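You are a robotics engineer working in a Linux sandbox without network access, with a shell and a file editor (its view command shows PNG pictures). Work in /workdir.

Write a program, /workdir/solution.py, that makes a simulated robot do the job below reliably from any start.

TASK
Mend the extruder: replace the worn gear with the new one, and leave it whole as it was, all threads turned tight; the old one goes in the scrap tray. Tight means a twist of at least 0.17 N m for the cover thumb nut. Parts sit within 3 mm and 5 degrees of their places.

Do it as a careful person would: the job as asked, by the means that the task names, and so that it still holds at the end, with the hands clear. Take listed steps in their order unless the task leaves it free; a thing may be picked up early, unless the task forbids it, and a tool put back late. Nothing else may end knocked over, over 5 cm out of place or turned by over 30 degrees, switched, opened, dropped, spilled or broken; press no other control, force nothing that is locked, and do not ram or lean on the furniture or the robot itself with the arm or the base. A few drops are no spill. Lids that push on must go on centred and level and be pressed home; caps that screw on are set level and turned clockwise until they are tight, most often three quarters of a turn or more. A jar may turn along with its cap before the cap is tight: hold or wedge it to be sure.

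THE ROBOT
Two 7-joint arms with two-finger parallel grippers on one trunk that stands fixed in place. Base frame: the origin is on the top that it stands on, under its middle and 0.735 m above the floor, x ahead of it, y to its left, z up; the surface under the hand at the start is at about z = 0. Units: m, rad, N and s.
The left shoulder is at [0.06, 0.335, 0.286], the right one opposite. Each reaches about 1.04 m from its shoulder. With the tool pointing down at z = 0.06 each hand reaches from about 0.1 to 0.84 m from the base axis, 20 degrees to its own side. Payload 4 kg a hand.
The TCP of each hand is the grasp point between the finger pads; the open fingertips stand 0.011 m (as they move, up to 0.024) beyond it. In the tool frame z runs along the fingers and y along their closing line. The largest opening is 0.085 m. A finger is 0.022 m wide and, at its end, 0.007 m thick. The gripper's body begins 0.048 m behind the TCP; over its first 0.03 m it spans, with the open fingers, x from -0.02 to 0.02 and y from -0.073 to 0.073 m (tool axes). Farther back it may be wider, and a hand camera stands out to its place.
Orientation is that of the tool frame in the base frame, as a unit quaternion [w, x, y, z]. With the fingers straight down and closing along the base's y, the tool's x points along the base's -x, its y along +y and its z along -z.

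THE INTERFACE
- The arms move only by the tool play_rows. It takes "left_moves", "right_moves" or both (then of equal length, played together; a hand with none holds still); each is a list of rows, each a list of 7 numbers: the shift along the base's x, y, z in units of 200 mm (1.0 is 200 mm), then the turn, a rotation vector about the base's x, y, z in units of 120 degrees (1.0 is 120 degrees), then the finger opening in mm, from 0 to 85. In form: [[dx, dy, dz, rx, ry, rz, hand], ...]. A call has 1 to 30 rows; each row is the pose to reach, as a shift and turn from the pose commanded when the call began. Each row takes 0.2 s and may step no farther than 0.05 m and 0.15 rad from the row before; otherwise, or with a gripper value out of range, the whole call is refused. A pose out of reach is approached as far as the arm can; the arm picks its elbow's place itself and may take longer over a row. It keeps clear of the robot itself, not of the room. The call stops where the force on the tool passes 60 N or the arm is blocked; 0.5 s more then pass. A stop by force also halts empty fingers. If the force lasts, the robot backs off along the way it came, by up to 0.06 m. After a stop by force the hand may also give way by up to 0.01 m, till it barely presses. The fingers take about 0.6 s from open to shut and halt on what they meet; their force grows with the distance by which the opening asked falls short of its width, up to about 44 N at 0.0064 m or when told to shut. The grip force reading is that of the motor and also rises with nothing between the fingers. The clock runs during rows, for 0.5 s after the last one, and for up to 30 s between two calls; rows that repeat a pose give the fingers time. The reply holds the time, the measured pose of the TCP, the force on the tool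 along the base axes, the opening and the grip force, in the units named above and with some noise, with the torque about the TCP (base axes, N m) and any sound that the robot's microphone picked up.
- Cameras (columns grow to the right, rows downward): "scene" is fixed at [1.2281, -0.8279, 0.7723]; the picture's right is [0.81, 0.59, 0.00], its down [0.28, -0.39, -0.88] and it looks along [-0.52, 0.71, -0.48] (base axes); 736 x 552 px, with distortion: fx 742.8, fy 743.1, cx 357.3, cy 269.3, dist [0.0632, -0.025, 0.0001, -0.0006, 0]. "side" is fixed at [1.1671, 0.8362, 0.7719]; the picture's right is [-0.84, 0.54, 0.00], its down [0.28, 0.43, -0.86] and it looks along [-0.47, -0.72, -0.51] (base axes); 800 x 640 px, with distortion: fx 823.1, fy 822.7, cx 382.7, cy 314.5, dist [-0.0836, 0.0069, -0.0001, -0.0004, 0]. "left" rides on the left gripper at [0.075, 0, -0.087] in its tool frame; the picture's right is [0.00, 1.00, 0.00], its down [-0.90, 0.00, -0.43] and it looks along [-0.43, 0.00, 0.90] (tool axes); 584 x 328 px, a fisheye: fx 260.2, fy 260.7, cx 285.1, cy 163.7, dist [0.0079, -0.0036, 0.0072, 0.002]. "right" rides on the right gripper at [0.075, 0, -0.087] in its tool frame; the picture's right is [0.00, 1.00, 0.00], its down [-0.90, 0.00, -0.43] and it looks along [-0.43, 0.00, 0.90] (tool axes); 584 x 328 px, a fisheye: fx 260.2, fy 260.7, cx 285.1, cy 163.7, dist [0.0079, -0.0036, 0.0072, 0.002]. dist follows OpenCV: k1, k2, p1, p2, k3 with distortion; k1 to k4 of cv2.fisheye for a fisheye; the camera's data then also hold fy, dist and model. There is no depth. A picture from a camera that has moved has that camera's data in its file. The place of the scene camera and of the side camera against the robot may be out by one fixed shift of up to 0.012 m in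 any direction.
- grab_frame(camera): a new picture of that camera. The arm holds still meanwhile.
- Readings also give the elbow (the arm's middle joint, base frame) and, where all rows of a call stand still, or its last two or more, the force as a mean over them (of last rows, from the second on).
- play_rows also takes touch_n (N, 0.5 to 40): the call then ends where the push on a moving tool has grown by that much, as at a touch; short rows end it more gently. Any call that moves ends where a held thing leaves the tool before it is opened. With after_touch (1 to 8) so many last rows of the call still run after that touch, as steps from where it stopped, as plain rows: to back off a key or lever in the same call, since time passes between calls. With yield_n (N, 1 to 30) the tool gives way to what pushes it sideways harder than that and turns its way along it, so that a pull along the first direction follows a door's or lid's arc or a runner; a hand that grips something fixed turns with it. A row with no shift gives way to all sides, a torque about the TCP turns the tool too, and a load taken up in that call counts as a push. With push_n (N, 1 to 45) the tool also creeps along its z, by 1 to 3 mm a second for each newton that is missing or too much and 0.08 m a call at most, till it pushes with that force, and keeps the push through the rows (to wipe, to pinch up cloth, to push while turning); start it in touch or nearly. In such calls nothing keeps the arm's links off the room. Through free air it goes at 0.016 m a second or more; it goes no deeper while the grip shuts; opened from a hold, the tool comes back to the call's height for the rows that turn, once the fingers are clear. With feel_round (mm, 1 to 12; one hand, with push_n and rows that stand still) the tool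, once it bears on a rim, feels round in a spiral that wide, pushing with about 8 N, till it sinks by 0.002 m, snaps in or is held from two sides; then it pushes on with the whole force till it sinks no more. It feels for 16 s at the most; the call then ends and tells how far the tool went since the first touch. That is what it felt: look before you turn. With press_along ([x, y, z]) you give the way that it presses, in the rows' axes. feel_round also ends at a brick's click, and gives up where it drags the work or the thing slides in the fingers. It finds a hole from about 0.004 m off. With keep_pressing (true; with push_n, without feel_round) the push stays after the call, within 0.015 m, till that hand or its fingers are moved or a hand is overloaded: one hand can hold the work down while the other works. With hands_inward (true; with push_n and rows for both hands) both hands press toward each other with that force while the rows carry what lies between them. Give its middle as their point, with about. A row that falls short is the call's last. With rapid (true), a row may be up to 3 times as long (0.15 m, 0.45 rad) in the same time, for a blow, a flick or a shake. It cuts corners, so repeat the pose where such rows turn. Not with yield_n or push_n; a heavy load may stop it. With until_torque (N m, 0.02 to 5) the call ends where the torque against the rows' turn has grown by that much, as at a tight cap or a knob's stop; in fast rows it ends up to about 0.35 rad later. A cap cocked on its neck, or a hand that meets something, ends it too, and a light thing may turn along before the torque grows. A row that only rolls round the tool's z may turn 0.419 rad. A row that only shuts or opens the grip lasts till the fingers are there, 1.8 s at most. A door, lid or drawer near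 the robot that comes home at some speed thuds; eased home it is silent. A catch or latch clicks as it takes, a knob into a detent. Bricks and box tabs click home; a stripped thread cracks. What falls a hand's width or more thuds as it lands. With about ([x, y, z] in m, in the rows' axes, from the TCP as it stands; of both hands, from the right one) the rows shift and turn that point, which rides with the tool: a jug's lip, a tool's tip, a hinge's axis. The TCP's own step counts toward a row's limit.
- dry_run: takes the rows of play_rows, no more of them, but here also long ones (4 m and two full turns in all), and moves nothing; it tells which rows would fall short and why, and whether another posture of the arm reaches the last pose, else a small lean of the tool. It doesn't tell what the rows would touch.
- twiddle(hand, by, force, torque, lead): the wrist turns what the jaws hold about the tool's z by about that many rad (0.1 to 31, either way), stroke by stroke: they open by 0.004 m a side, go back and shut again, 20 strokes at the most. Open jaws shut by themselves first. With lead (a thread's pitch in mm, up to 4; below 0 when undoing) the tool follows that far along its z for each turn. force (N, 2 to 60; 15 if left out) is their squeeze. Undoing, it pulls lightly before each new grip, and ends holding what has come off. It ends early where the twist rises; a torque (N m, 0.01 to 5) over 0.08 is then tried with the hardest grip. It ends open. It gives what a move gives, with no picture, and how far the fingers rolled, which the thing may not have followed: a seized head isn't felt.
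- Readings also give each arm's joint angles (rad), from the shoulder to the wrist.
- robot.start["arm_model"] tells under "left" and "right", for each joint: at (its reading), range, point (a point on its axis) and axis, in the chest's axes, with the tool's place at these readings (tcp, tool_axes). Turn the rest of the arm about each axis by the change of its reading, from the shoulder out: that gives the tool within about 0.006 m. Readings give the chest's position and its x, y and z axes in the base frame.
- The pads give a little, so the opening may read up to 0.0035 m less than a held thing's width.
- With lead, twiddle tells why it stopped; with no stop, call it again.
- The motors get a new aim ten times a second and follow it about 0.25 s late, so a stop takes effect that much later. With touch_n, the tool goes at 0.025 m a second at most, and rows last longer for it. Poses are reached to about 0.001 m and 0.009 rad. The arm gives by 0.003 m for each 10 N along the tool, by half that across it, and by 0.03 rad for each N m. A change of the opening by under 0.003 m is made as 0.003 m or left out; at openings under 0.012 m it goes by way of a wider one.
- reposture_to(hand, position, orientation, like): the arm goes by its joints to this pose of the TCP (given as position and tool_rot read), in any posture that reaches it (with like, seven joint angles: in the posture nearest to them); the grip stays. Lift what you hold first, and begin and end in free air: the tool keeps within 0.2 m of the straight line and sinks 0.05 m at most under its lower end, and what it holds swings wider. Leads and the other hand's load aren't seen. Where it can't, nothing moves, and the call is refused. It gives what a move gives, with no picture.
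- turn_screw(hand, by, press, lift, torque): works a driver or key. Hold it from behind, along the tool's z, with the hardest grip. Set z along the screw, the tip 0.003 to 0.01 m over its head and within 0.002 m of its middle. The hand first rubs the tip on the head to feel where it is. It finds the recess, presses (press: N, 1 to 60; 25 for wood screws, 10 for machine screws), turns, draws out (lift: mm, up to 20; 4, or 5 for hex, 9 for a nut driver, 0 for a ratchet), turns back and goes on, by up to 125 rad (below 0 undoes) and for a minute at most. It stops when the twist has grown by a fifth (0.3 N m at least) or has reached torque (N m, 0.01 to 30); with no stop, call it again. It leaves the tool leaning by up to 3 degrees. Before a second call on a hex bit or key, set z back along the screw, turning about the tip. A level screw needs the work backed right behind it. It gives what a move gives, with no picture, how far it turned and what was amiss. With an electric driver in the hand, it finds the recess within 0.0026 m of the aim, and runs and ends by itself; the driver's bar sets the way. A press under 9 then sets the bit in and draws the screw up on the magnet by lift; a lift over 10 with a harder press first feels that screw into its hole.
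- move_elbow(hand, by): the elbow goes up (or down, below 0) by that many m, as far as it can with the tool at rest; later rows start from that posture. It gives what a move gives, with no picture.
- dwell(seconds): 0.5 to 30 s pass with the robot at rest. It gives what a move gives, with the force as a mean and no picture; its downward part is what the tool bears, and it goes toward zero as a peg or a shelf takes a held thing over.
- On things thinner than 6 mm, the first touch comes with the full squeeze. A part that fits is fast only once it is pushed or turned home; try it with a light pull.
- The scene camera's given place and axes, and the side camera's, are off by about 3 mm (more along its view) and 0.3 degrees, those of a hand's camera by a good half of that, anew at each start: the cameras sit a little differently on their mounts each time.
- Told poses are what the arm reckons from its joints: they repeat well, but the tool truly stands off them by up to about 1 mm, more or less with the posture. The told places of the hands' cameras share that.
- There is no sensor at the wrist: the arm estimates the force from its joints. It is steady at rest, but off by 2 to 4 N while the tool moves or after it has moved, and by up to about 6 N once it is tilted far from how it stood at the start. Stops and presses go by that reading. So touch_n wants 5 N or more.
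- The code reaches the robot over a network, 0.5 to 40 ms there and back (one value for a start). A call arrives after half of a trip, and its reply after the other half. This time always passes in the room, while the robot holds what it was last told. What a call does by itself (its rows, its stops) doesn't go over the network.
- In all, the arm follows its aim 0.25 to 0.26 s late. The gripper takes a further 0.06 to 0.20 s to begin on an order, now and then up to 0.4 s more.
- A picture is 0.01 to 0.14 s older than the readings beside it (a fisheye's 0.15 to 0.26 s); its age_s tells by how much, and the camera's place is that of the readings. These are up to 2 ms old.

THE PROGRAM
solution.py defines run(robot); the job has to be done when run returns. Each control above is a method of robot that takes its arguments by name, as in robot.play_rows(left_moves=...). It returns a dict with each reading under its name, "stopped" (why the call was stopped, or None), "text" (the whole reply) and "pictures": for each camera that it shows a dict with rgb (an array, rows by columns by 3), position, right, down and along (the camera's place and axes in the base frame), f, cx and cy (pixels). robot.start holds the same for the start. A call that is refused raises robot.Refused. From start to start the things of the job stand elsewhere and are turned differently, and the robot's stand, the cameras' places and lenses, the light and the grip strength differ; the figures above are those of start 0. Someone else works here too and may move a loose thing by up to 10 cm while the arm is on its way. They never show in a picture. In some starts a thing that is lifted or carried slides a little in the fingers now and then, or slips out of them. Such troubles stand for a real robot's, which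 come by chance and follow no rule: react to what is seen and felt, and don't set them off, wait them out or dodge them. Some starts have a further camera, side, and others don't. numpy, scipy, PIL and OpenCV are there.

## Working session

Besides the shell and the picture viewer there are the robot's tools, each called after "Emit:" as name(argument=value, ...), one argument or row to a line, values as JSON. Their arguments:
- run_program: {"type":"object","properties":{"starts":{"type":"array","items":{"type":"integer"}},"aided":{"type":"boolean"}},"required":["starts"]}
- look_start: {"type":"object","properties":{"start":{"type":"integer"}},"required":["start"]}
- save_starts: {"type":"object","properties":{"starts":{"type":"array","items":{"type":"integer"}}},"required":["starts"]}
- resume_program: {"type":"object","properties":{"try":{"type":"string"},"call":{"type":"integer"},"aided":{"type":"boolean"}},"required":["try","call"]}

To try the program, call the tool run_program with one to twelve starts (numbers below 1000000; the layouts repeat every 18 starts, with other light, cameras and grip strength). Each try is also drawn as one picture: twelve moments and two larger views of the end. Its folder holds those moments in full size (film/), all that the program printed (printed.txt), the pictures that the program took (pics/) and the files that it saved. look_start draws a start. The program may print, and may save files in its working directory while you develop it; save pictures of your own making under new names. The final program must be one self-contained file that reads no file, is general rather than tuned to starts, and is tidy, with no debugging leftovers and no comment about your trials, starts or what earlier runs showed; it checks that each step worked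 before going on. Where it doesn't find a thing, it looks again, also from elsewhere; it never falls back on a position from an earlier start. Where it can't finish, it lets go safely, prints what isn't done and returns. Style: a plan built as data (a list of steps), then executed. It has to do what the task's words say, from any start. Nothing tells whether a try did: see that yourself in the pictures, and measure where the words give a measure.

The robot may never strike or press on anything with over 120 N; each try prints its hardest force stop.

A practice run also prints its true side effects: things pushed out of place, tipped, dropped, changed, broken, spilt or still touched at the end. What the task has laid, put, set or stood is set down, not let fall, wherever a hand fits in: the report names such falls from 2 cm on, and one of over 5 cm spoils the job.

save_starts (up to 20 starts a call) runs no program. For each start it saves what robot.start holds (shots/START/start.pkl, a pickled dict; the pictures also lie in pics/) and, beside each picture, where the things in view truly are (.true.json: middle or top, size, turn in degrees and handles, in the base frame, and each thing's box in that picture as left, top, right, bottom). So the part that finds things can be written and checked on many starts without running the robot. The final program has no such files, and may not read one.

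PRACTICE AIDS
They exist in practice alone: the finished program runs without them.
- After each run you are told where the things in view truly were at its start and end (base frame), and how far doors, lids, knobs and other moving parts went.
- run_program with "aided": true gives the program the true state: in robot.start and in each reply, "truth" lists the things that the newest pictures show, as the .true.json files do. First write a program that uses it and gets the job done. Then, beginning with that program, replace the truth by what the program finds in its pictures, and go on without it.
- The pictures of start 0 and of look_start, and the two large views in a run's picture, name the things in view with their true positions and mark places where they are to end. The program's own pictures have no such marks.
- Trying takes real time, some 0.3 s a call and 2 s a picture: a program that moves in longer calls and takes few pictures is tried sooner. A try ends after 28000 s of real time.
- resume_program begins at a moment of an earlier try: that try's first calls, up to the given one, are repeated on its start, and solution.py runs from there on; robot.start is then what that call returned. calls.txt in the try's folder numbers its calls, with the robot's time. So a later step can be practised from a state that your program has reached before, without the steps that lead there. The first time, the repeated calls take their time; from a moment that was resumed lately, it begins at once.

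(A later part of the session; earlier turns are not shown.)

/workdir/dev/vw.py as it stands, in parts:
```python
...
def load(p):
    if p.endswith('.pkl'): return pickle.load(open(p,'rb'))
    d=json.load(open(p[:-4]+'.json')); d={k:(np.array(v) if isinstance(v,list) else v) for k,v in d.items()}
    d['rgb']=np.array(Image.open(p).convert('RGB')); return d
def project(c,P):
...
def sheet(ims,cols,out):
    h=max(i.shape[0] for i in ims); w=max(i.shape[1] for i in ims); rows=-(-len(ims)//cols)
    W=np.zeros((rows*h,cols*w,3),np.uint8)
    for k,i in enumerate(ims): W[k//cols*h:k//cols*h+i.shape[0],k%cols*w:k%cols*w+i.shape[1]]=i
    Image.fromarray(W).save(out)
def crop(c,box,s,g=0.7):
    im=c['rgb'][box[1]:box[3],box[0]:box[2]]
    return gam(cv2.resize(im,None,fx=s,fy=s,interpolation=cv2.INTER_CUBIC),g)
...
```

```bash
cd /workdir; cat runs/005_start0/printed.txt | cut -c1-230
```

```text
go t=1.4 p(449.5 300.7 349.2) e(-0.5 0.7 -0.8) tilt(-0.1 -0.2) yaw=0.0 F(-1.3 1.2 -0.1) T(-0.20 -0.32 0.03) o=85.2/0 j7=2.96 ez=0.70 
go t=4.2 p(570.0 -69.7 199.7) e(0.0 0.3 -0.3) tilt(-0.1 -0.2) yaw=-90.2 F(0.4 0.1 0.8) T(0.01 0.02 -0.02) o=85.2/0 j7=0.94 ez=0.60 
still t=4.9 p(570.0 -70.2 199.8) e(0.0 -0.2 -0.2) tilt(-0.0 -0.2) yaw=-90.2 F(0.4 -0.1 1.4) T(0.04 0.01 -0.05) o=85.2/0 j7=0.95 ez=0.60 
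still t=5.7 p(570.0 -70.2 199.8) e(0.0 -0.2 -0.2) tilt(-0.0 -0.2) yaw=-90.2 F(0.4 -0.1 1.4) T(0.03 0.02 -0.07) o=85.2/0 j7=0.95 ez=0.60 
still t=6.4 p(570.0 -70.2 199.8) e(0.0 -0.2 -0.2) tilt(-0.0 -0.2) yaw=-90.2 F(0.4 -0.1 1.4) T(0.04 0.01 -0.04) o=85.2/0 j7=0.95 ez=0.60 
step[0.0003, 0, 0] t=7.1 p(570.0 -70.2 199.8) e(-0.3 -0.2 -0.2) tilt(-0.0 -0.2) yaw=-90.2 F(0.4 -0.1 1.4) T(0.04 0.02 -0.06) o=85.2/0 j7=0.95 ez=0.60 
step[0.0003, 0, 0] t=7.8 p(570.0 -70.2 199.8) e(-0.6 -0.2 -0.2) tilt(-0.0 -0.2) yaw=-90.2 F(0.3 -0.1 1.4) T(0.04 0.01 -0.04) o=85.2/0 j7=0.95 ez=0.60 
step[-0.0003, 0, 0] t=8.6 p(570.0 -70.2 199.8) e(-0.3 -0.2 -0.2) tilt(-0.0 -0.2) yaw=-90.2 F(0.4 -0.1 1.4) T(0.04 0.00 -0.04) o=85.2/0 j7=0.95 ez=0.60 
step[0, 0, -0.005] t=9.3 p(570.0 -70.2 194.7) e(-0.3 -0.2 -0.3) tilt(-0.0 -0.2) yaw=-90.2 F(0.9 0.8 2.1) T(-0.10 0.07 0.04) o=85.2/0 j7=0.94 ez=0.60 
step[0, 0, -0.005] t=10.0 p(570.2 -70.0 190.1) e(-0.1 0.0 0.1) tilt(-0.0 -0.2) yaw=-90.2 F(1.1 0.7 2.9) T(-0.05 0.19 0.01) o=85.2/0 j7=0.94 ez=0.60 
step[0, 0, -0.005] t=10.7 p(570.3 -69.7 185.1) e(0.0 0.3 0.1) tilt(-0.0 -0.2) yaw=-90.2 F(1.2 0.6 1.7) T(-0.11 0.06 0.02) o=85.2/0 j7=0.94 ez=0.60 
step[0, 0, 0.005] t=11.4 p(570.0 -70.0 190.5) e(-0.3 0.0 0.5) tilt(0.1 -0.1) yaw=-90.2 F(1.3 -0.3 0.1) T(0.11 0.08 -0.08) o=85.2/0 j7=0.94 ez=0.60 
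step[0, 0.001, 0] t=12.2 p(570.0 -69.3 189.7) e(-0.3 -0.3 -0.3) tilt(-0.0 -0.2) yaw=-90.2 F(0.6 0.3 0.1) T(-0.06 -0.04 -0.12) o=85.2/0 j7=0.94 ez=0.60 
step[0, -0.001, 0] t=12.9 p(570.6 -69.8 190.0) e(0.3 0.2 0.0) tilt(-0.0 -0.2) yaw=-90.2 F(0.3 -0.3 0.6) T(0.06 -0.08 -0.09) o=85.2/0 j7=0.94 ez=0.60 
go t=14.1 p(569.7 -122.9 160.1) e(-0.3 -0.9 0.1) tilt(0.0 0.0) yaw=-90.1 F(-0.4 -1.0 0.2) T(0.19 -0.15 0.00) o=34.5/0 j7=1.01 ez=0.60 
roll t=17.5 p(570.2 -121.3 160.6) e(0.2 0.7 0.6) tilt(0.1 -0.2) yaw=65.6 F(-0.3 -0.4 -1.0) T(0.08 -0.08 -0.02) o=34.5/0 j7=-1.74 ez=0.51 
go t=18.9 p(570.0 -122.0 128.0) e(0.0 0.0 0.0) tilt(-0.1 -0.2) yaw=65.8 F(0.0 -0.7 -0.6) T(0.13 -0.09 0.06) o=34.5/0 j7=-1.71 ez=0.50 
undo t=24.1 p(569.7 -121.8 128.7) e(-0.3 0.2 0.7) tilt(0.1 -0.2) yaw=-1.7 F(-2.6 1.2 2.4) T(0.04 -0.11 0.01) o=24.3/43 j7=2.08 ez=0.51 
back t=29.7 p(569.8 -121.5 129.6) e(-0.2 0.5 0.8) tilt(0.1 -0.4) yaw=65.8 F(-0.6 -0.7 1.0) T(0.19 -0.13 -0.02) o=32.4/0 j7=-1.72 ez=0.51 
undo t=34.9 p(569.4 -121.7 130.1) e(-0.6 0.3 1.3) tilt(0.1 -0.0) yaw=-1.6 F(-2.1 0.8 3.0) T(0.21 -0.14 0.00) o=24.0/44 j7=2.05 ez=0.49 
back t=40.3 p(570.3 -121.8 129.2) e(0.3 0.2 -0.4) tilt(0.2 -0.0) yaw=65.9 F(-0.6 -0.7 -0.8) T(-0.05 -0.19 -0.08) o=32.1/0 j7=-1.75 ez=0.52 
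undo t=45.2 p(570.0 -121.9 130.2) e(0.0 0.1 0.6) tilt(0.1 -0.2) yaw=-1.8 F(-0.5 0.0 -0.3) T(-0.08 -0.17 -0.08) o=24.3/44 j7=2.10 ez=0.51 
back t=50.5 p(569.7 -122.0 130.7) e(-0.3 0.0 0.3) tilt(0.2 -0.1) yaw=65.8 F(0.1 -0.8 -1.4) T(0.17 -0.09 -0.01) o=32.4/0 j7=-1.77 ez=0.53 
undo t=55.5 p(569.7 -122.1 131.1) e(-0.3 -0.1 0.7) tilt(0.1 -0.1) yaw=-1.6 F(-1.7 0.7 1.7) T(-0.24 -0.32 0.00) o=24.9/44 j7=2.05 ez=0.49 
back t=61.0 p(570.0 -122.0 130.8) e(0.0 0.0 -0.4) tilt(-0.0 -0.2) yaw=65.8 F(0.0 0.4 -0.9) T(-0.10 -0.09 -0.03) o=32.4/0 j7=-1.78 ez=0.53 
undo t=66.2 p(569.9 -121.9 131.7) e(-0.1 0.1 0.5) tilt(-0.0 -0.1) yaw=-1.5 F(0.9 1.2 0.2) T(-0.20 0.09 -0.06) o=24.3/44 j7=2.05 ez=0.49 
back t=71.5 p(570.4 -122.1 132.2) e(0.4 -0.1 0.1) tilt(0.3 0.0) yaw=65.6 F(-0.8 0.0 0.2) T(0.02 -0.20 0.00) o=32.4/0 j7=-1.78 ez=0.53 
undo t=76.7 p(569.7 -122.1 132.6) e(-0.3 -0.1 0.5) tilt(0.2 -0.1) yaw=-1.6 F(-0.7 0.0 1.2) T(-0.04 0.05 -0.08) o=24.0/44 j7=2.05 ez=0.49 
pull t=78.0 p(569.7 -122.1 132.7) e(-0.3 -0.1 -3.4) tilt(0.2 -0.1) yaw=-1.8 F(1.5 1.1 -8.5) T(-0.03 0.02 -0.08) o=24.0/44 j7=2.04 ez=0.49 
rel t=79.1 p(569.7 -122.1 132.6) e(-0.3 -0.1 0.5) tilt(0.2 -0.1) yaw=-1.8 F(-0.5 -0.4 0.3) T(-0.04 0.07 -0.07) o=24.0/43 j7=2.04 ez=0.49 
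back t=84.4 p(570.1 -121.5 133.2) e(0.1 0.5 0.3) tilt(0.2 0.1) yaw=65.8 F(-0.8 0.9 -1.1) T(-0.10 -0.20 -0.05) o=32.1/0 j7=-1.77 ez=0.53 
undo t=89.6 p(569.3 -121.8 133.8) e(-0.7 0.2 0.9) tilt(0.1 -0.0) yaw=-1.7 F(-1.0 0.7 2.4) T(0.14 -0.02 -0.05) o=24.3/44 j7=2.05 ez=0.49 
pull t=91.0 p(569.3 -121.9 133.8) e(-0.7 0.1 -3.1) tilt(0.0 0.3) yaw=-1.9 F(0.3 1.9 -4.0) T(0.33 -0.01 -0.07) o=24.3/44 j7=2.05 ez=0.49 
rel t=91.9 p(569.4 -121.9 133.8) e(-0.6 0.1 0.9) tilt(-0.1 0.2) yaw=-1.9 F(-2.5 -1.5 2.8) T(0.30 0.10 -0.07) o=24.3/44 j7=2.05 ez=0.49 
back t=97.2 p(570.2 -122.1 133.6) e(0.2 -0.1 -0.1) tilt(0.3 -0.2) yaw=65.7 F(-1.0 -0.3 -0.7) T(0.11 -0.13 0.03) o=32.4/0 j7=-1.78 ez=0.53 
undo t=102.4 p(570.3 -122.5 134.8) e(0.3 -0.5 1.1) tilt(0.0 0.2) yaw=-1.6 F(1.0 -1.4 -0.9) T(0.24 -0.04 -0.12) o=24.9/44 j7=2.05 ez=0.49 
pull t=103.7 p(569.8 -122.1 137.5) e(-0.2 -0.1 -0.2) tilt(0.0 0.2) yaw=-1.8 F(1.1 -0.9 -1.8) T(0.10 0.12 -0.10) o=24.9/44 j7=2.05 ez=0.49 
rel t=104.9 p(569.9 -122.5 162.6) e(-0.1 -0.5 -0.1) tilt(-0.1 0.2) yaw=-1.7 F(0.2 -0.7 -1.0) T(0.16 -0.01 -0.11) o=24.9/44 j7=2.08 ez=0.50 
roll t=106.5 p(570.7 -121.8 162.6) e(0.7 0.2 -0.1) tilt(0.0 0.0) yaw=-90.0 F(-1.1 -1.0 0.3) T(0.13 -0.26 0.01) o=24.9/44 j7=1.12 ez=0.61 
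      TRUE cover thumb nut [0.571, -0.122, 0.143] -179.0 0 [0.136, 0.15]
      TRUE cover thumb nut [0.57, -0.018, 0.108] 90.0 0 [0.101, 0.115]
go t=107.6 p(610.6 -199.6 163.3) e(0.6 0.4 0.6) tilt(-0.1 0.1) yaw=-89.8 F(0.4 -0.3 -0.9) T(-0.05 -0.08 -0.12) o=24.9/44 j7=1.28 ez=0.60 
go t=108.9 p(609.9 -199.7 42.6) e(-0.1 0.3 -0.4) tilt(0.1 -0.1) yaw=-89.8 F(-2.1 0.0 -0.3) T(-0.01 -0.32 -0.04) o=24.9/43 j7=1.26 ez=0.55 
touch t=110.4 p(610.5 -200.2 38.2) e(0.5 -0.2 9.2) tilt(-0.1 -0.1) yaw=-89.8 F(-1.0 -1.6 0.9) T(0.29 -0.15 0.00) o=24.9/44 j7=1.26 ez=0.55 ["stopped in row 5 (right hand): the force on the tool changed by as much as was asked; the
jaw36 t=111.3 p(610.5 -200.2 38.2) e(0.0 0.0 0.0) tilt(-0.1 -0.1) yaw=-89.8 F(-0.6 -1.4 0.6) T(0.27 -0.15 -0.02) o=36.3/0 j7=1.26 ez=0.55 
rel t=112.2 p(610.0 -200.5 68.2) e(-0.5 -0.3 0.0) tilt(0.1 -0.1) yaw=-89.8 F(-0.7 -0.8 -0.7) T(0.17 -0.21 -0.12) o=36.3/0 j7=1.26 ez=0.56 
go t=113.4 p(609.3 -200.1 169.9) e(-1.2 0.1 -0.1) tilt(0.0 0.0) yaw=-89.8 F(1.7 -0.7 -0.6) T(0.05 0.14 -0.09) o=36.3/0 j7=1.27 ez=0.60 
go t=114.9 p(569.9 -17.9 160.1) e(-0.1 0.1 0.1) tilt(0.0 -0.2) yaw=-90.0 F(2.0 0.6 -0.3) T(-0.13 0.20 -0.09) o=33.6/0 j7=0.95 ez=0.58 
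roll t=118.5 p(569.8 -17.5 159.6) e(-0.2 0.5 -0.4) tilt(0.1 0.1) yaw=69.1 F(0.1 0.6 -0.3) T(-0.02 0.00 -0.01) o=33.6/0 j7=-2.01 ez=0.52 
go t=119.8 p(569.9 -18.3 127.3) e(-0.1 -0.3 -0.7) tilt(0.1 0.1) yaw=69.4 F(0.1 1.0 2.6) T(-0.13 -0.12 0.05) o=33.6/0 j7=-1.98 ez=0.51 
undo t=125.1 p(569.3 -18.2 128.8) e(-0.7 -0.2 0.8) tilt(0.1 0.0) yaw=1.8 F(-0.5 -0.5 2.2) T(0.13 -0.20 -0.05) o=24.0/44 j7=2.12 ez=0.50 
back t=130.5 p(569.6 -18.2 128.9) e(-0.4 -0.2 0.1) tilt(0.2 -0.0) yaw=69.4 F(-0.2 0.1 -1.2) T(0.00 -0.11 -0.02) o=32.1/0 j7=-1.93 ez=0.49 
undo t=135.9 p(570.1 -18.2 129.5) e(0.1 -0.2 0.7) tilt(0.0 0.0) yaw=1.7 F(-0.1 -0.9 0.5) T(-0.12 -0.10 -0.03) o=24.3/44 j7=2.11 ez=0.50 
back t=141.5 p(569.6 -17.4 129.8) e(-0.4 0.6 0.2) tilt(0.1 -0.2) yaw=69.2 F(-0.2 -0.5 -0.2) T(0.08 -0.23 -0.01) o=32.1/0 j7=-1.90 ez=0.48 
undo t=147.0 p(570.2 -18.0 130.5) e(0.2 0.0 0.9) tilt(0.2 -0.1) yaw=1.6 F(2.3 0.6 1.9) T(-0.14 -0.18 -0.08) o=24.9/44 j7=2.11 ez=0.50 
back t=152.6 p(569.6 -16.8 130.6) e(-0.4 1.2 0.2) tilt(0.2 -0.0) yaw=69.4 F(0.5 0.7 0.3) T(-0.18 0.01 0.02) o=32.4/0 j7=-1.90 ez=0.48 
undo t=157.8 p(569.3 -17.9 131.0) e(-0.7 0.1 0.6) tilt(0.1 -0.1) yaw=1.7 F(-1.0 0.6 -0.2) T(-0.24 -0.08 0.03) o=24.9/44 j7=2.11 ez=0.50 
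back t=163.2 p(569.0 -17.3 131.3) e(-1.0 0.7 0.1) tilt(0.1 -0.1) yaw=69.3 F(0.3 -1.4 -1.1) T(0.28 0.00 0.02) o=32.4/0 j7=-1.90 ez=0.48 
undo t=168.3 p(569.6 -17.9 131.8) e(-0.4 0.1 0.6) tilt(0.2 0.0) yaw=1.6 F(-1.5 -1.5 1.5) T(0.24 -0.20 0.04) o=24.0/44 j7=2.09 ez=0.49 
back t=173.7 p(569.7 -17.3 132.1) e(-0.3 0.7 0.0) tilt(0.2 -0.0) yaw=69.2 F(0.6 0.7 -0.1) T(-0.04 -0.05 -0.06) o=32.1/0 j7=-1.96 ez=0.50 
undo t=179.4 p(570.0 -17.9 132.5) e(0.0 0.1 0.4) tilt(-0.2 -0.0) yaw=1.8 F(-1.0 0.1 1.3) T(-0.16 -0.12 0.00) o=24.3/43 j7=2.07 ez=0.48 
pull t=180.7 p(570.0 -18.0 132.5) e(0.0 0.0 -3.6) tilt(-0.3 0.2) yaw=1.7 F(0.3 1.4 -8.6) T(0.05 -0.16 -0.01) o=24.3/44 j7=2.07 ez=0.48 
rel t=181.6 p(570.0 -18.0 132.5) e(0.0 0.0 0.4) tilt(-0.2 0.3) yaw=1.7 F(-1.6 -0.5 -0.9) T(0.03 -0.07 0.01) o=24.3/44 j7=2.07 ez=0.48 
back t=187.1 p(569.5 -18.3 132.1) e(-0.5 -0.3 -0.8) tilt(0.1 0.1) yaw=69.0 F(0.1 0.1 0.3) T(-0.07 0.01 0.04) o=32.1/0 j7=-1.99 ez=0.51 
undo t=192.4 p(570.1 -18.0 135.0) e(0.1 0.0 2.1) tilt(-0.0 0.1) yaw=1.8 F(-2.5 -0.8 2.0) T(-0.06 -0.12 -0.13) o=24.9/44 j7=2.13 ez=0.50 
pull t=193.8 p(570.1 -18.0 135.0) e(0.1 0.0 -1.9) tilt(-0.0 0.1) yaw=1.8 F(-0.4 0.8 -5.5) T(-0.03 -0.22 -0.07) o=24.9/44 j7=2.13 ez=0.50 
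rel t=194.7 p(570.1 -18.0 135.0) e(0.1 0.0 2.1) tilt(-0.0 0.1) yaw=1.8 F(-2.2 -0.7 2.0) T(-0.06 -0.17 -0.08) o=24.9/44 j7=2.13 ez=0.50 
back t=200.2 p(569.3 -17.3 134.1) e(-0.7 0.7 0.4) tilt(0.1 -0.2) yaw=69.2 F(-1.6 -0.6 0.9) T(0.21 -0.34 -0.01) o=32.4/0 j7=-1.96 ez=0.50 
undo t=205.7 p(569.5 -18.0 133.9) e(-0.5 0.0 0.2) tilt(-0.1 0.2) yaw=1.4 F(-0.6 -2.3 1.1) T(0.36 -0.17 -0.04) o=24.9/44 j7=2.06 ez=0.48 
pull t=207.0 p(569.2 -18.2 137.1) e(-0.8 -0.2 -0.6) tilt(-0.0 0.2) yaw=1.5 F(-0.7 -1.0 -1.9) T(0.11 -0.19 0.02) o=24.9/44 j7=2.06 ez=0.48 
rel t=208.1 p(569.2 -17.4 162.8) e(-0.8 0.6 0.1) tilt(-0.1 0.2) yaw=1.5 F(-1.7 -0.6 -1.1) T(0.07 -0.33 -0.15) o=24.9/44 j7=2.09 ez=0.49 
roll t=209.8 p(569.4 -17.4 162.7) e(-0.6 0.6 0.0) tilt(0.2 0.0) yaw=-89.9 F(0.1 -1.3 -1.1) T(0.22 -0.11 -0.02) o=24.9/44 j7=1.01 ez=0.58 
      TRUE cover thumb nut [0.61, -0.2, 0.018] -179.0 0 [0.011, 0.025]
      TRUE cover thumb nut [0.569, -0.018, 0.143] 177.0 0 [0.135, 0.15]
go t=211.5 p(669.3 -199.9 161.8) e(-0.7 0.1 -0.9) tilt(0.0 0.2) yaw=-90.0 F(0.1 -0.1 0.2) T(0.09 -0.02 -0.03) o=24.9/44 j7=1.34 ez=0.56 
go t=212.6 p(670.0 -200.0 43.8) e(0.0 0.0 0.8) tilt(0.2 0.1) yaw=-90.0 F(2.2 0.3 0.1) T(0.02 0.23 -0.01) o=24.9/44 j7=1.35 ez=0.52 
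touch t=214.2 p(669.2 -200.1 38.1) e(-0.8 -0.1 9.1) tilt(0.2 0.0) yaw=-90.0 F(0.6 0.7 0.7) T(-0.07 0.08 0.05) o=24.9/44 j7=1.35 ez=0.51 ["stopped in row 5 (right hand): the force on the tool changed by as much as was asked; the co
jaw36 t=215.2 p(669.1 -200.1 37.9) e(-0.1 0.0 -0.2) tilt(0.0 0.0) yaw=-90.0 F(0.9 0.8 -0.1) T(-0.07 0.09 0.05) o=36.3/0 j7=1.35 ez=0.51 
rel t=216.1 p(669.5 -199.7 68.2) e(0.3 0.4 0.1) tilt(0.0 0.0) yaw=-90.0 F(-0.2 -1.9 0.2) T(0.36 -0.16 -0.04) o=36.3/0 j7=1.35 ez=0.53 
go t=217.2 p(669.5 -200.2 170.6) e(0.3 -0.1 0.6) tilt(0.1 0.1) yaw=-90.0 F(0.0 -0.6 -0.2) T(0.08 -0.06 0.01) o=36.3/0 j7=1.34 ez=0.56 
go t=218.7 p(570.1 -69.9 150.5) e(0.1 0.1 0.5) tilt(0.2 -0.1) yaw=-90.2 F(-0.9 -1.5 -1.6) T(0.13 -0.19 0.02) o=62.4/0 j7=1.07 ez=0.59 
go t=220.1 p(570.2 -70.0 112.9) e(0.2 0.0 -0.6) tilt(0.0 0.0) yaw=-90.2 F(0.3 -0.4 -0.2) T(0.11 -0.17 0.03) o=62.4/0 j7=1.08 ez=0.58 
jaw0 t=221.7 p(570.4 -70.0 114.0) e(0.4 0.0 0.5) tilt(0.0 0.0) yaw=-90.2 F(-0.6 0.3 2.7) T(-0.11 -0.13 -0.08) o=48.0/44 j7=1.08 ez=0.58 
rel t=222.7 p(570.4 -70.1 115.7) e(0.4 -0.1 -0.8) tilt(0.0 0.0) yaw=-90.2 F(-0.3 -1.2 -1.1) T(0.17 -0.13 -0.07) o=48.0/43 j7=1.08 ez=0.58 
rel t=223.6 p(570.3 -70.1 119.2) e(0.3 -0.1 -0.3) tilt(0.1 0.1) yaw=-90.2 F(-0.7 0.1 -0.8) T(-0.03 -0.19 -0.08) o=48.0/44 j7=1.08 ez=0.58 
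rel t=224.5 p(570.3 -70.0 122.7) e(0.3 0.0 0.2) tilt(0.0 0.0) yaw=-90.2 F(-0.7 -0.2 -2.2) T(0.05 -0.21 -0.07) o=48.0/44 j7=1.08 ez=0.58 
rel t=225.4 p(570.2 -70.1 125.6) e(0.2 -0.1 0.1) tilt(0.0 0.2) yaw=-90.2 F(-0.2 0.2 -1.7) T(-0.01 -0.25 -0.03) o=48.0/44 j7=1.08 ez=0.58 
rel t=226.8 p(570.2 -69.5 165.9) e(0.2 0.5 0.4) tilt(0.1 0.1) yaw=-90.2 F(-0.1 0.1 0.1) T(0.05 -0.11 -0.05) o=48.0/44 j7=1.08 ez=0.60 
      TRUE shaft bearing [0.57, -0.07, 0.099] 90.0 0 [0.094, 0.103]
      TRUE gear cover [0.57, -0.07, 0.15] 90.0 1 [0.147, 0.153]
      TRUE cover thumb nut [0.61, -0.2, 0.018] -179.0 0 [0.011, 0.025]
      TRUE cover thumb nut [0.669, -0.201, 0.018] 177.0 0 [0.011, 0.025]
go t=228.5 p(461.8 -227.8 165.8) e(-0.2 0.2 0.3) tilt(0.0 0.0) yaw=-90.2 F(2.5 -0.1 -0.5) T(-0.04 0.32 -0.05) o=48.0/44 j7=1.29 ez=0.67 
go t=229.6 p(462.4 -227.8 45.5) e(0.4 0.2 -0.0) tilt(0.0 0.0) yaw=-90.2 F(1.4 -0.5 -0.5) T(0.04 0.08 0.04) o=48.0/44 j7=1.29 ez=0.62 
touch t=231.2 p(462.5 -227.5 39.2) e(0.5 0.5 7.7) tilt(0.0 0.0) yaw=-90.2 F(0.6 0.1 0.5) T(0.01 -0.02 0.03) o=48.0/44 j7=1.29 ez=0.62 ["stopped in row 5 (right hand): the force on the tool changed by as much as was asked; the comm
jaw62 t=232.1 p(462.4 -227.5 39.1) e(-0.1 0.0 -0.1) tilt(0.0 0.0) yaw=-90.2 F(0.6 0.1 0.1) T(-0.01 -0.03 -0.01) o=62.7/0 j7=1.29 ez=0.62 
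rel t=233.1 p(462.2 -227.9 69.7) e(-0.3 -0.4 0.5) tilt(0.1 0.1) yaw=-90.2 F(-0.2 -1.0 -1.3) T(0.11 -0.20 0.01) o=62.7/0 j7=1.29 ez=0.64 
      TRUE shaft bearing [0.57, -0.07, 0.099] 90.0 0 [0.094, 0.103]
      TRUE gear cover [0.462, -0.227, 0.023] 90.0 0 [0.02, 0.026]
      TRUE cover thumb nut [0.61, -0.2, 0.018] -179.0 0 [0.011, 0.025]
      TRUE cover thumb nut [0.669, -0.201, 0.018] 177.0 0 [0.011, 0.025]
go t=234.2 p(462.3 -227.6 170.8) e(-0.2 -0.1 0.8) tilt(0.2 0.1) yaw=-90.2 F(0.5 -0.8 -2.2) T(0.13 0.01 -0.08) o=85.2/0 j7=1.29 ez=0.67 
go t=236.1 p(569.9 -40.2 129.7) e(-0.1 -0.2 -0.3) tilt(0.0 0.0) yaw=-90.2 F(-0.2 -0.6 -0.2) T(0.19 -0.22 -0.02) o=85.2/0 j7=1.03 ez=0.58 
go t=237.0 p(569.4 -99.9 129.7) e(-0.6 0.1 -0.3) tilt(0.0 0.2) yaw=-90.1 F(-0.1 0.7 0.2) T(-0.07 -0.01 -0.11) o=85.2/0 j7=1.12 ez=0.59 
go t=239.8 p(615.1 -71.2 129.8) e(0.1 -1.2 -0.2) tilt(-0.2 -0.1) yaw=0.2 F(-1.2 -0.7 1.0) T(0.06 -0.18 0.02) o=85.2/0 j7=2.50 ez=0.55 
go t=240.8 p(569.3 -71.0 129.7) e(-0.7 -1.0 -0.3) tilt(0.0 -0.1) yaw=0.1 F(-0.5 0.6 0.5) T(-0.01 -0.08 -0.04) o=85.2/0 j7=2.43 ez=0.57 
roll t=243.9 p(569.8 -70.3 130.0) e(-0.2 -0.3 0.0) tilt(0.1 0.3) yaw=179.8 F(0.8 -1.2 -0.2) T(0.19 0.03 -0.12) o=85.2/0 j7=0.05 ez=0.53 
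roll t=245.7 p(569.9 -70.3 129.9) e(-0.1 -0.3 -0.1) tilt(-0.2 0.2) yaw=-89.9 F(1.2 1.1 -0.4) T(-0.04 0.18 -0.02) o=85.2/0 j7=0.99 ez=0.58 
```

```bash
cd /workdir; python3 dev/vw.py v/a.png 2 3.3 165,30,405,240 runs/005_start0/d{0,1,2,4}.pkl; python3 dev/vw.py v/b.png 2 2 90,0,490,300 runs/005_start0/{c0,c2,c3,d3}.pkl
```

```text
(no output)
```

View /workdir/v/a.png

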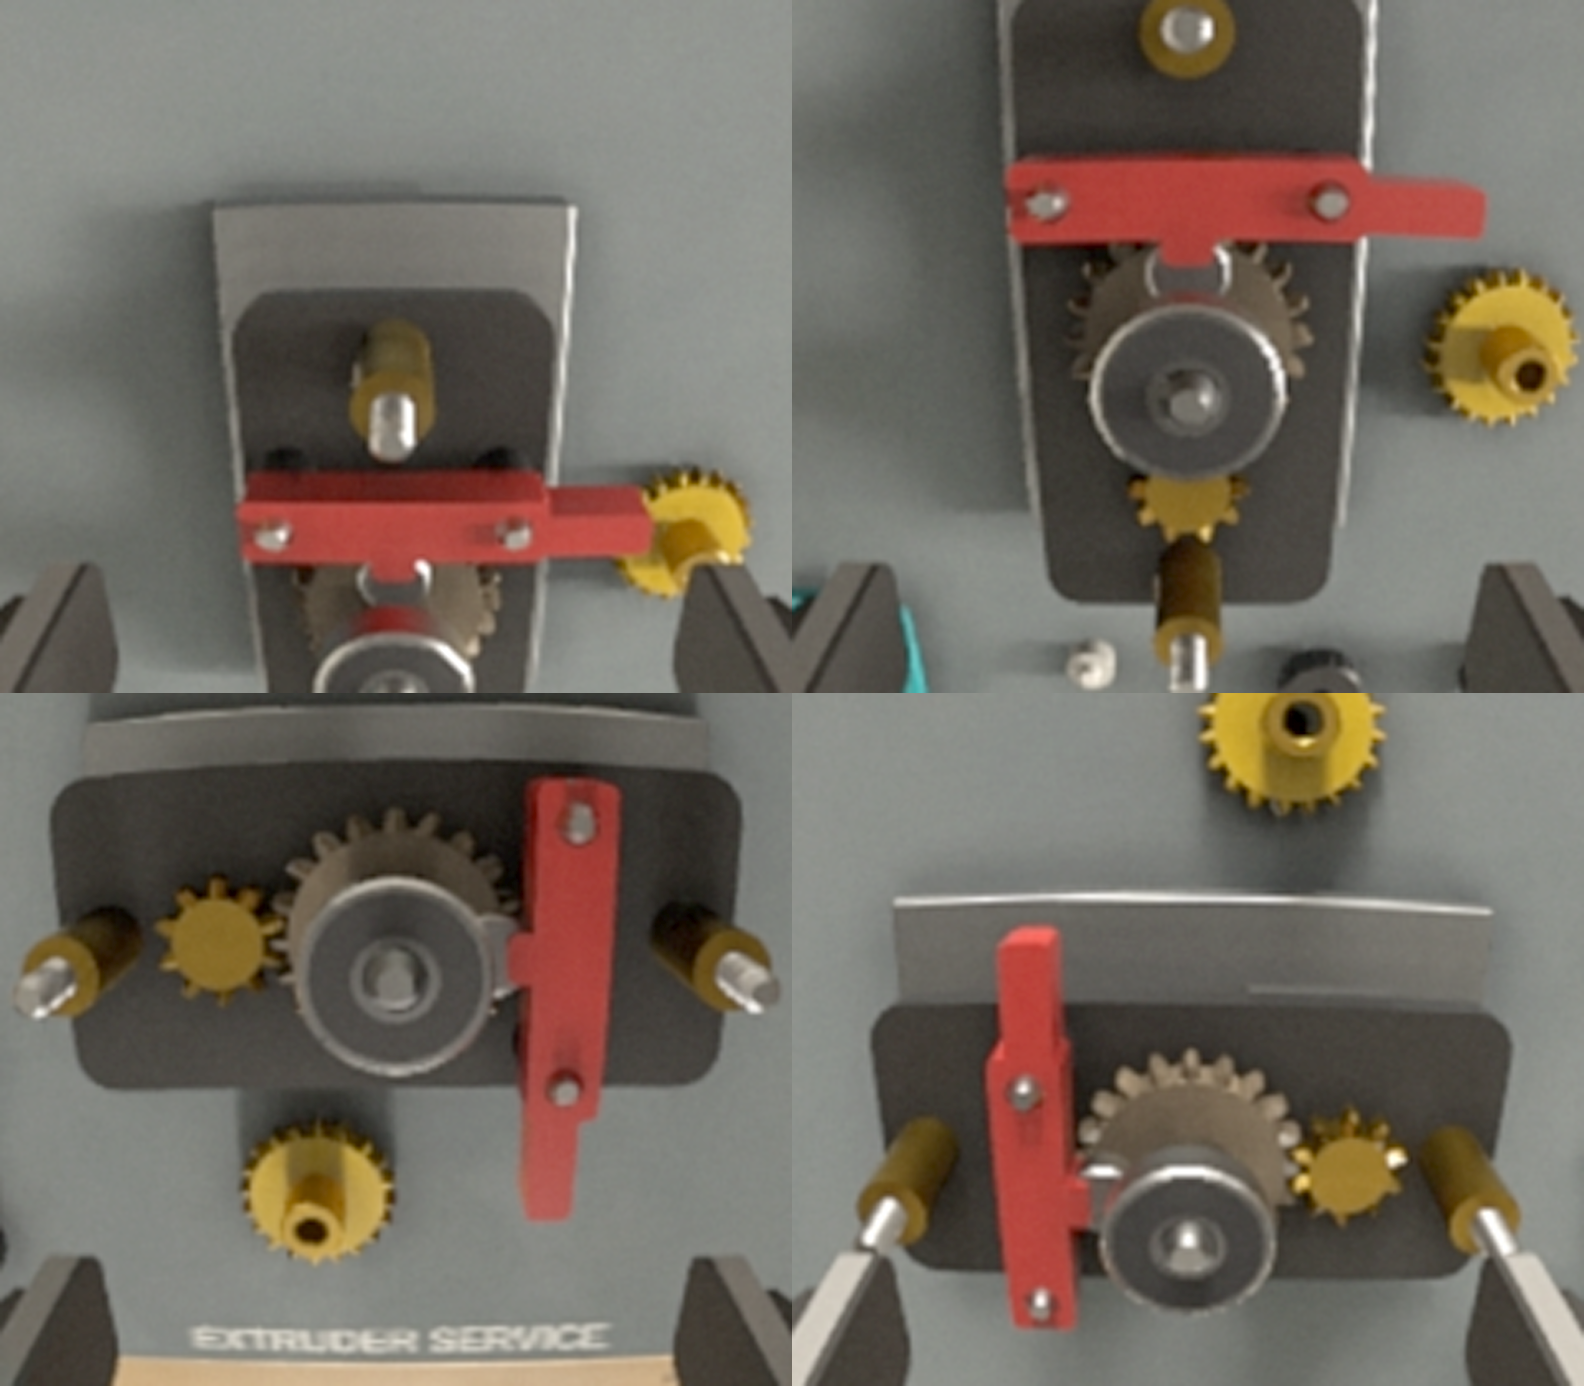

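View /workdir/v/b.png

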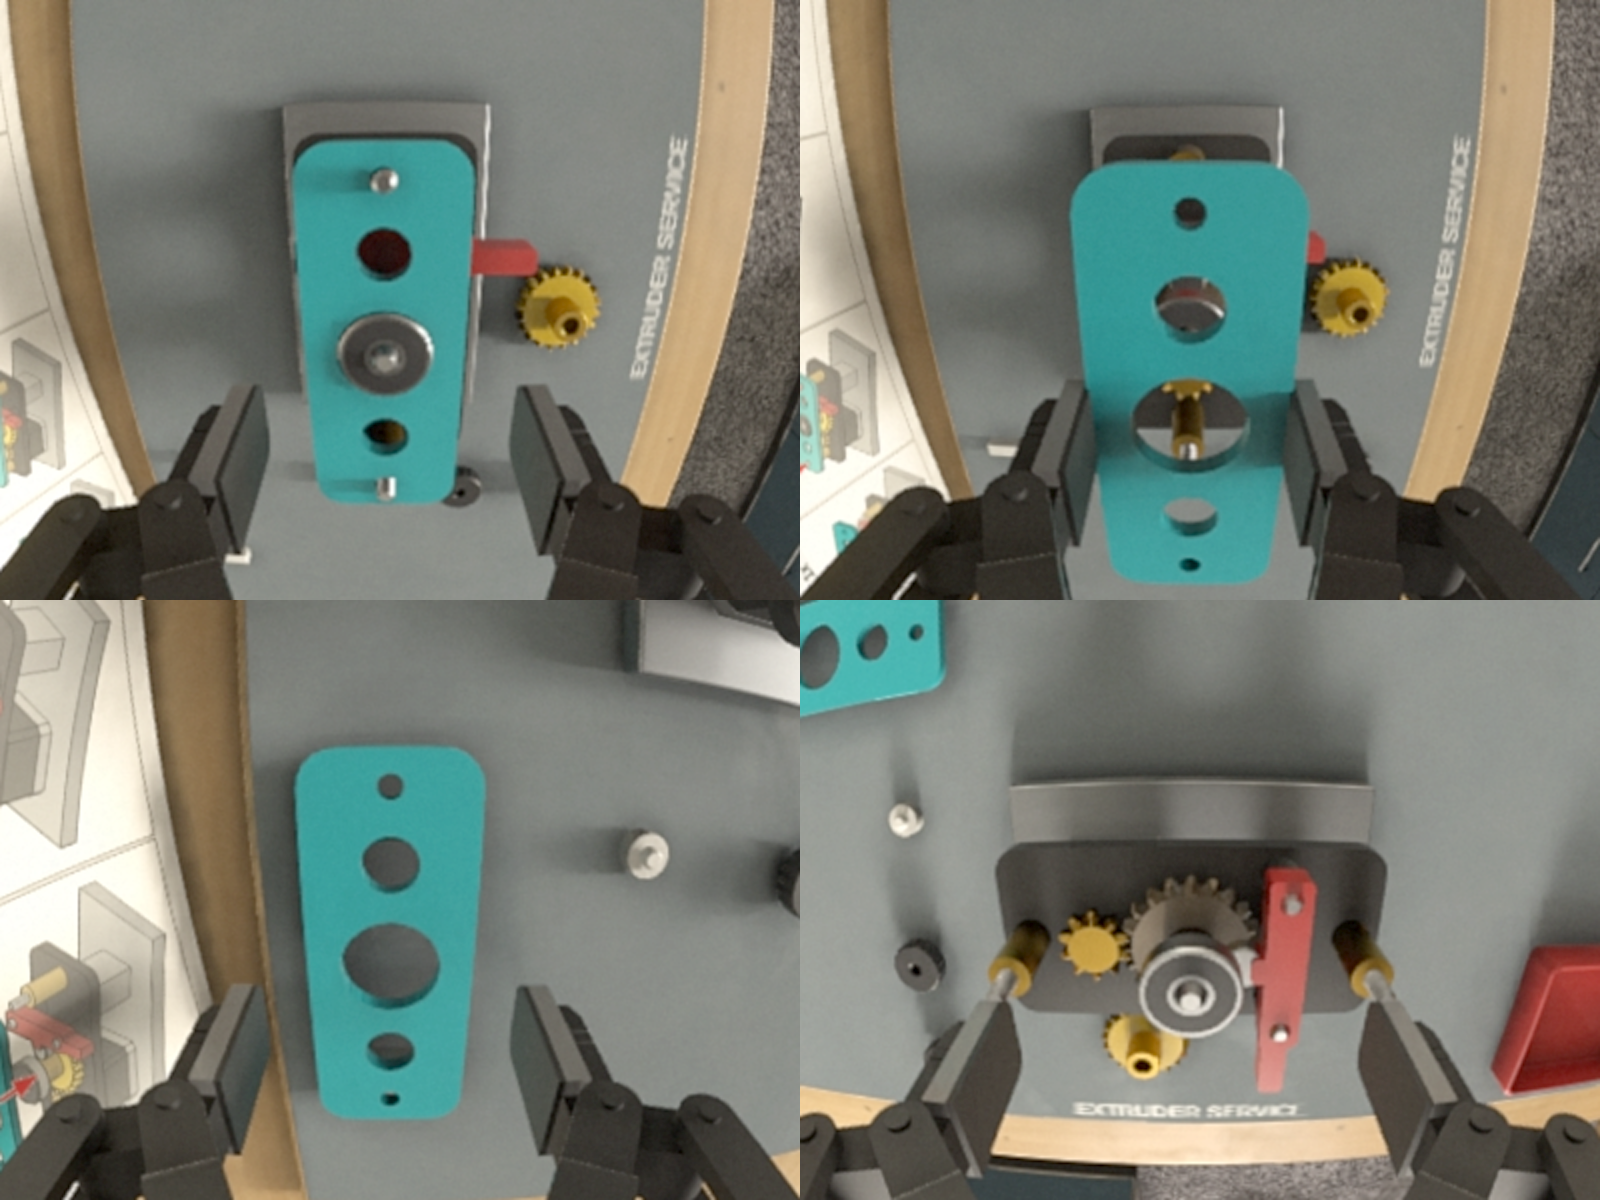

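```bash
cd /workdir; cat > dev/geo.py <<'EOF'
import sys; sys.path.insert(0,'/workdir/dev')
from vw import *
from scipy.spatial.transform import Rotation as Rot
from scipy.optimize import least_squares
from scipy.ndimage import map_coordinates, gaussian_filter1d
def q2m(q): return Rot.from_quat([q[1], q[2], q[3], q[0]]).as_matrix()
def corrected(c,cal):
    A=np.stack([c['right'],c['down'],c['along']],1)
    u,_,vt=np.linalg.svd(A); A=u@vt
    d=dict(c); d['position']=c['position']+A@cal[:3]
    B=A@Rot.from_rotvec(cal[3:]).as_matrix()
    d['right'],d['down'],d['along']=B.T
    return d
def circle(x,y,r,n,inside=False):
    a=np.arange(n)*2*np.pi/n; N=np.stack([np.cos(a),np.sin(a)],1)
    return np.array([x,y])+r*N, -N if inside else N
def rrect(hx,hy,r,step=0.003):
    P=[];N=[]
    for k,(sx,sy) in enumerate([(1,1),(-1,1),(-1,-1),(1,-1)]):
        a=(k+(np.arange(5)+.5)/5)*np.pi/2; n=np.stack([np.cos(a),np.sin(a)],1)
        P.append(np.array([sx*(hx-r),sy*(hy-r)])+r*n);N.append(n)
    for s in (1,-1):
        t=np.linspace(-hy+r,hy-r,34); P.append(np.stack([0*t+s*hx,t],1)); N.append(np.tile([s,0],(len(t),1)))
        t=np.linspace(-hx+r,hx-r,10); P.append(np.stack([t,0*t+s*hy],1)); N.append(np.tile([0,s],(len(t),1)))
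    return np.concatenate(P),np.concatenate(N)
def place(P,N,pose,zt,zb,c):
    R=Rot.from_rotvec([0,0,pose[3]]).as_matrix()[:2,:2]
    P=P@R.T+pose[:2]; N=N@R.T
    facing=((c['position'][:2]-P)*N).sum(1)>0
    z=np.where(facing,zb,zt)+pose[2]
    return np.c_[P,z],np.c_[N,0*z]
def search(f,c,P,N,w):
    uv=project(c,P); T=np.cross([0,0,1],N); t=project(c,P+1e-4*T)-uv; t/=np.linalg.norm(t,axis=1,keepdims=True)
    n=np.c_[t[:,1],-t[:,0]]; n*=np.sign(((project(c,P+1e-4*N)-uv)*n).sum(1))[:,None]
    s=np.arange(-w-2,w+2.01,0.25)
    prof=0
    for k in (-1,0,1):
        q=uv[:,None]+s[None,:,None]*n[:,None]+k*t[:,None]
        prof=prof+map_coordinates(f,[q[...,1],q[...,0]],order=1,mode='nearest')/3
    g=-gaussian_filter1d(prof,3,axis=1,order=1)[:,8:-8]*4; s=s[8:-8]
    i=np.clip(g.argmax(1),1,len(s)-2); k=np.arange(len(i))
    a,b,d=g[k,i-1],g[k,i],g[k,i+1]
    off=s[i]+0.25*np.clip(0.5*(a-d)/(a-2*b+d-1e-9),-1,1)
    return uv+off[:,None]*n,n,b
def teal(c):
    x=c['rgb'].astype(float); return ((x[...,1]+x[...,2])/2-x[...,0])
EOF
cat > dev/g1.py <<'EOF'
from geo import *
pics=[load(f'/workdir/runs/002_start0/a{i}.pkl') for i in range(7)]+[load('/workdir/runs/005_start0/c0.pkl')]
def model(g):
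    parts=[rrect(g[0],g[1],g[2]),circle(0,g[3],g[4],24,True),circle(0,-g[3],g[4],24,True)]
    return np.concatenate([p[0] for p in parts]),np.concatenate([p[1] for p in parts])
x=np.r_[np.zeros(6),0.57,-0.07,0.101,0, .024,.062,.010,.029,.007,0.0]
def pts(x,c):
    cc=corrected(c,x[:6]); P,N=model(x[10:]); return (cc,)+place(P,N,x[6:10],0,-0.006,cc)
for w in (8,4,2,2):
    obs=[]
    for c in pics:
        cc,P,N=pts(x,c); q,n,s=search(teal(c),cc,P,N,w); obs.append((q,n,s>8))
    def res(x,parts=False):
        r=[]
        for c,(q,n,ok) in zip(pics,obs):
            cc,P,N=pts(x,c); r.append((((project(cc,P)-q)*n).sum(1)+x[15])[ok])
        if parts: return r
        return np.concatenate(r+[[(x[8]-0.101)*1e5,(x[11]-0.062)*1e5]])
    o=least_squares(res,x,loss='cauchy',f_scale=0.3,x_scale=np.r_[np.ones(15)*1e-3,1]); x=o.x
    print(np.round(x*1000,2),[round(float(np.median(abs(r))),2) for r in res(x,True)])
np.save('/workdir/dev/cal0.npy',x[:6])
ims=[]
for c in pics:
    cc,P,N=pts(x,c); 
    # per-picture pose
    def r1(p):
        y=x.copy(); y[6:10]=p; cc,P,N=pts(y,c); q,n,ok=obs[[id(k) for k in pics].index(id(c))]; return (((project(cc,P)-q)*n).sum(1)+x[15])[ok]
    o=least_squares(r1,x[6:10],loss='cauchy',f_scale=0.3,x_scale=1e-3); print(np.round(o.x*1000,2),np.median(abs(o.fun)).round(3))
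EOF
cd dev; python3 g1.py
```

```text
[-1.1000e-01 -2.0000e-01 -1.6100e+00 -5.4400e+00  3.9000e+00 -9.9700e+00
  5.7023e+02 -6.8830e+01  1.0100e+02  1.0830e+01  2.4040e+01  6.2000e+01
  1.0930e+01  3.1240e+01  7.7600e+00  1.7985e+02] [0.3, 0.4, 0.22, 0.3, 0.33, 0.35, 0.2, 1.71]
[-1.0000e-01 -2.3000e-01 -1.7900e+00 -5.5900e+00  3.7400e+00 -1.0030e+01
  5.7022e+02 -6.8940e+01  1.0100e+02  1.1310e+01  2.4090e+01  6.2000e+01
  1.0720e+01  3.1190e+01  7.8300e+00  1.4061e+02] [0.3, 0.31, 0.2, 0.28, 0.42, 0.29, 0.15, 1.79]
[-1.1000e-01 -2.5000e-01 -1.7900e+00 -5.6900e+00  3.8100e+00 -9.9600e+00
  5.7022e+02 -6.8930e+01  1.0100e+02  1.1250e+01  2.4090e+01  6.2000e+01
  1.0720e+01  3.1180e+01  7.8400e+00  1.4630e+02] [0.3, 0.31, 0.21, 0.25, 0.41, 0.29, 0.15, 1.74]
[-1.1000e-01 -2.5000e-01 -1.7900e+00 -5.7000e+00  3.8700e+00 -9.9900e+00
  5.7022e+02 -6.8930e+01  1.0100e+02  1.1310e+01  2.4090e+01  6.2000e+01
  1.0720e+01  3.1180e+01  7.8400e+00  1.4487e+02] [0.3, 0.31, 0.21, 0.26, 0.41, 0.29, 0.15, 1.74]
[570.26 -68.91 100.33  12.38] 0.22
[570.58 -69.03 100.29  12.61] 0.165
[570.12 -68.8  101.01  11.22] 0.131
[570.   -68.3  101.38   9.6 ] 0.144
[570.12 -69.5  101.95   7.39] 0.28
[570.36 -69.63 100.28  11.38] 0.131
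[570.22 -69.17 101.    12.96] 0.12
[569.1  -68.12 101.54   9.08] 0.151
```

```bash
cd /workdir/dev; cat > g2.py <<'EOF'
from geo import *
import matplotlib; matplotlib.use('Agg')
EOF
python3 g2.py; cat > g2.py <<'EOF'
from geo import *
cal=np.zeros(6)
ims=[]
for f,p0 in [('002_start0/a1',[.57,-.07,.101,0]),('002_start0/a5',[.57,-.07,.101,0]),('005_start0/c3',[.462,-.227,.026,0]),('005_start0/c2',[.57,-.07,.153,0])]:
    c=load(f'/workdir/runs/{f}.pkl')
    def model(g):
        parts=[rrect(g[0],0.062,g[1]),circle(0,g[2],g[3],24,True),circle(0,-g[2],g[3],24,True)]
        if 'c' in f[-2:]: parts+=[circle(0,0,g[4],32,True),circle(0,g[5],g[6],12,True),circle(0,-g[5],g[6],12,True)]
        return np.concatenate([p[0] for p in parts]),np.concatenate([p[1] for p in parts])
    x=np.r_[p0,0,0,.024,.011,.031,.0078,.0143,.052,.0033]
    def pts(x):
        P,N=model(x[6:]); P,N=place(P,N,x[:4],0,-0.006,c)
        P[:,2]+=(P[:,0]-x[0])*x[4]+(P[:,1]-x[1])*x[5]
        return P,N
    for w in (8,4,2,2):
        P,N=pts(x); q,n,s=search(teal(c),c,P,N,w); ok=s>8
        res=lambda x:((project(c,pts(x)[0])-q)*n).sum(1)[ok]
        o=least_squares(res,x,loss='cauchy',f_scale=0.3,x_scale=1e-3); x=o.x
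    print(np.round(x*1000,2),np.median(abs(o.fun)).round(3))
    uv=project(c,pts(x)[0]); lo=np.maximum(uv.min(0).astype(int)-8,0); hi=uv.max(0).astype(int)+8; S=3.6
    im=crop(c,(*lo,*hi),S).copy(); r=((uv-q)*n).sum(1)
    for a,b,k in zip(uv,uv-n*r[:,None]*10,ok):
        if k: cv2.line(im,tuple(((a-lo+.5)*S).astype(int)),tuple(((b-lo+.5)*S).astype(int)),(255,0,0),1)
    ims.append(im)
sheet(ims[1:],3,'/workdir/v/a.png')
EOF
python3 g2.py
```

```text
[ 5.7086e+02 -6.9260e+01  9.8330e+01  4.1000e-01 -1.5950e+01 -3.2000e+00
  2.4270e+01  1.0260e+01  3.1390e+01  7.9200e+00  1.4300e+01  5.2000e+01
  3.3000e+00] 0.145
[569.78 -69.49  99.25   0.72  -4.85  12.25  23.95   9.89  31.07   7.67
  14.3   52.     3.3 ] 0.122
[ 462.5  -227.03   25.99   -2.3    -9.14    1.25   24.18   10.24   31.09
    7.86   14.4    51.99    3.52] 0.102
[570.03 -69.67 150.93  -2.55  10.83   4.74  24.11   9.88  31.25   7.93
  14.45  52.45   3.23] 0.148Traceback (most recent call last):
  File "/workdir/dev/g2.py", line 2, in <module>
    import matplotlib; matplotlib.use('Agg')
    ^^^^^^^^^^^^^^^^^
ModuleNotFoundError: No module named 'matplotlib'
```

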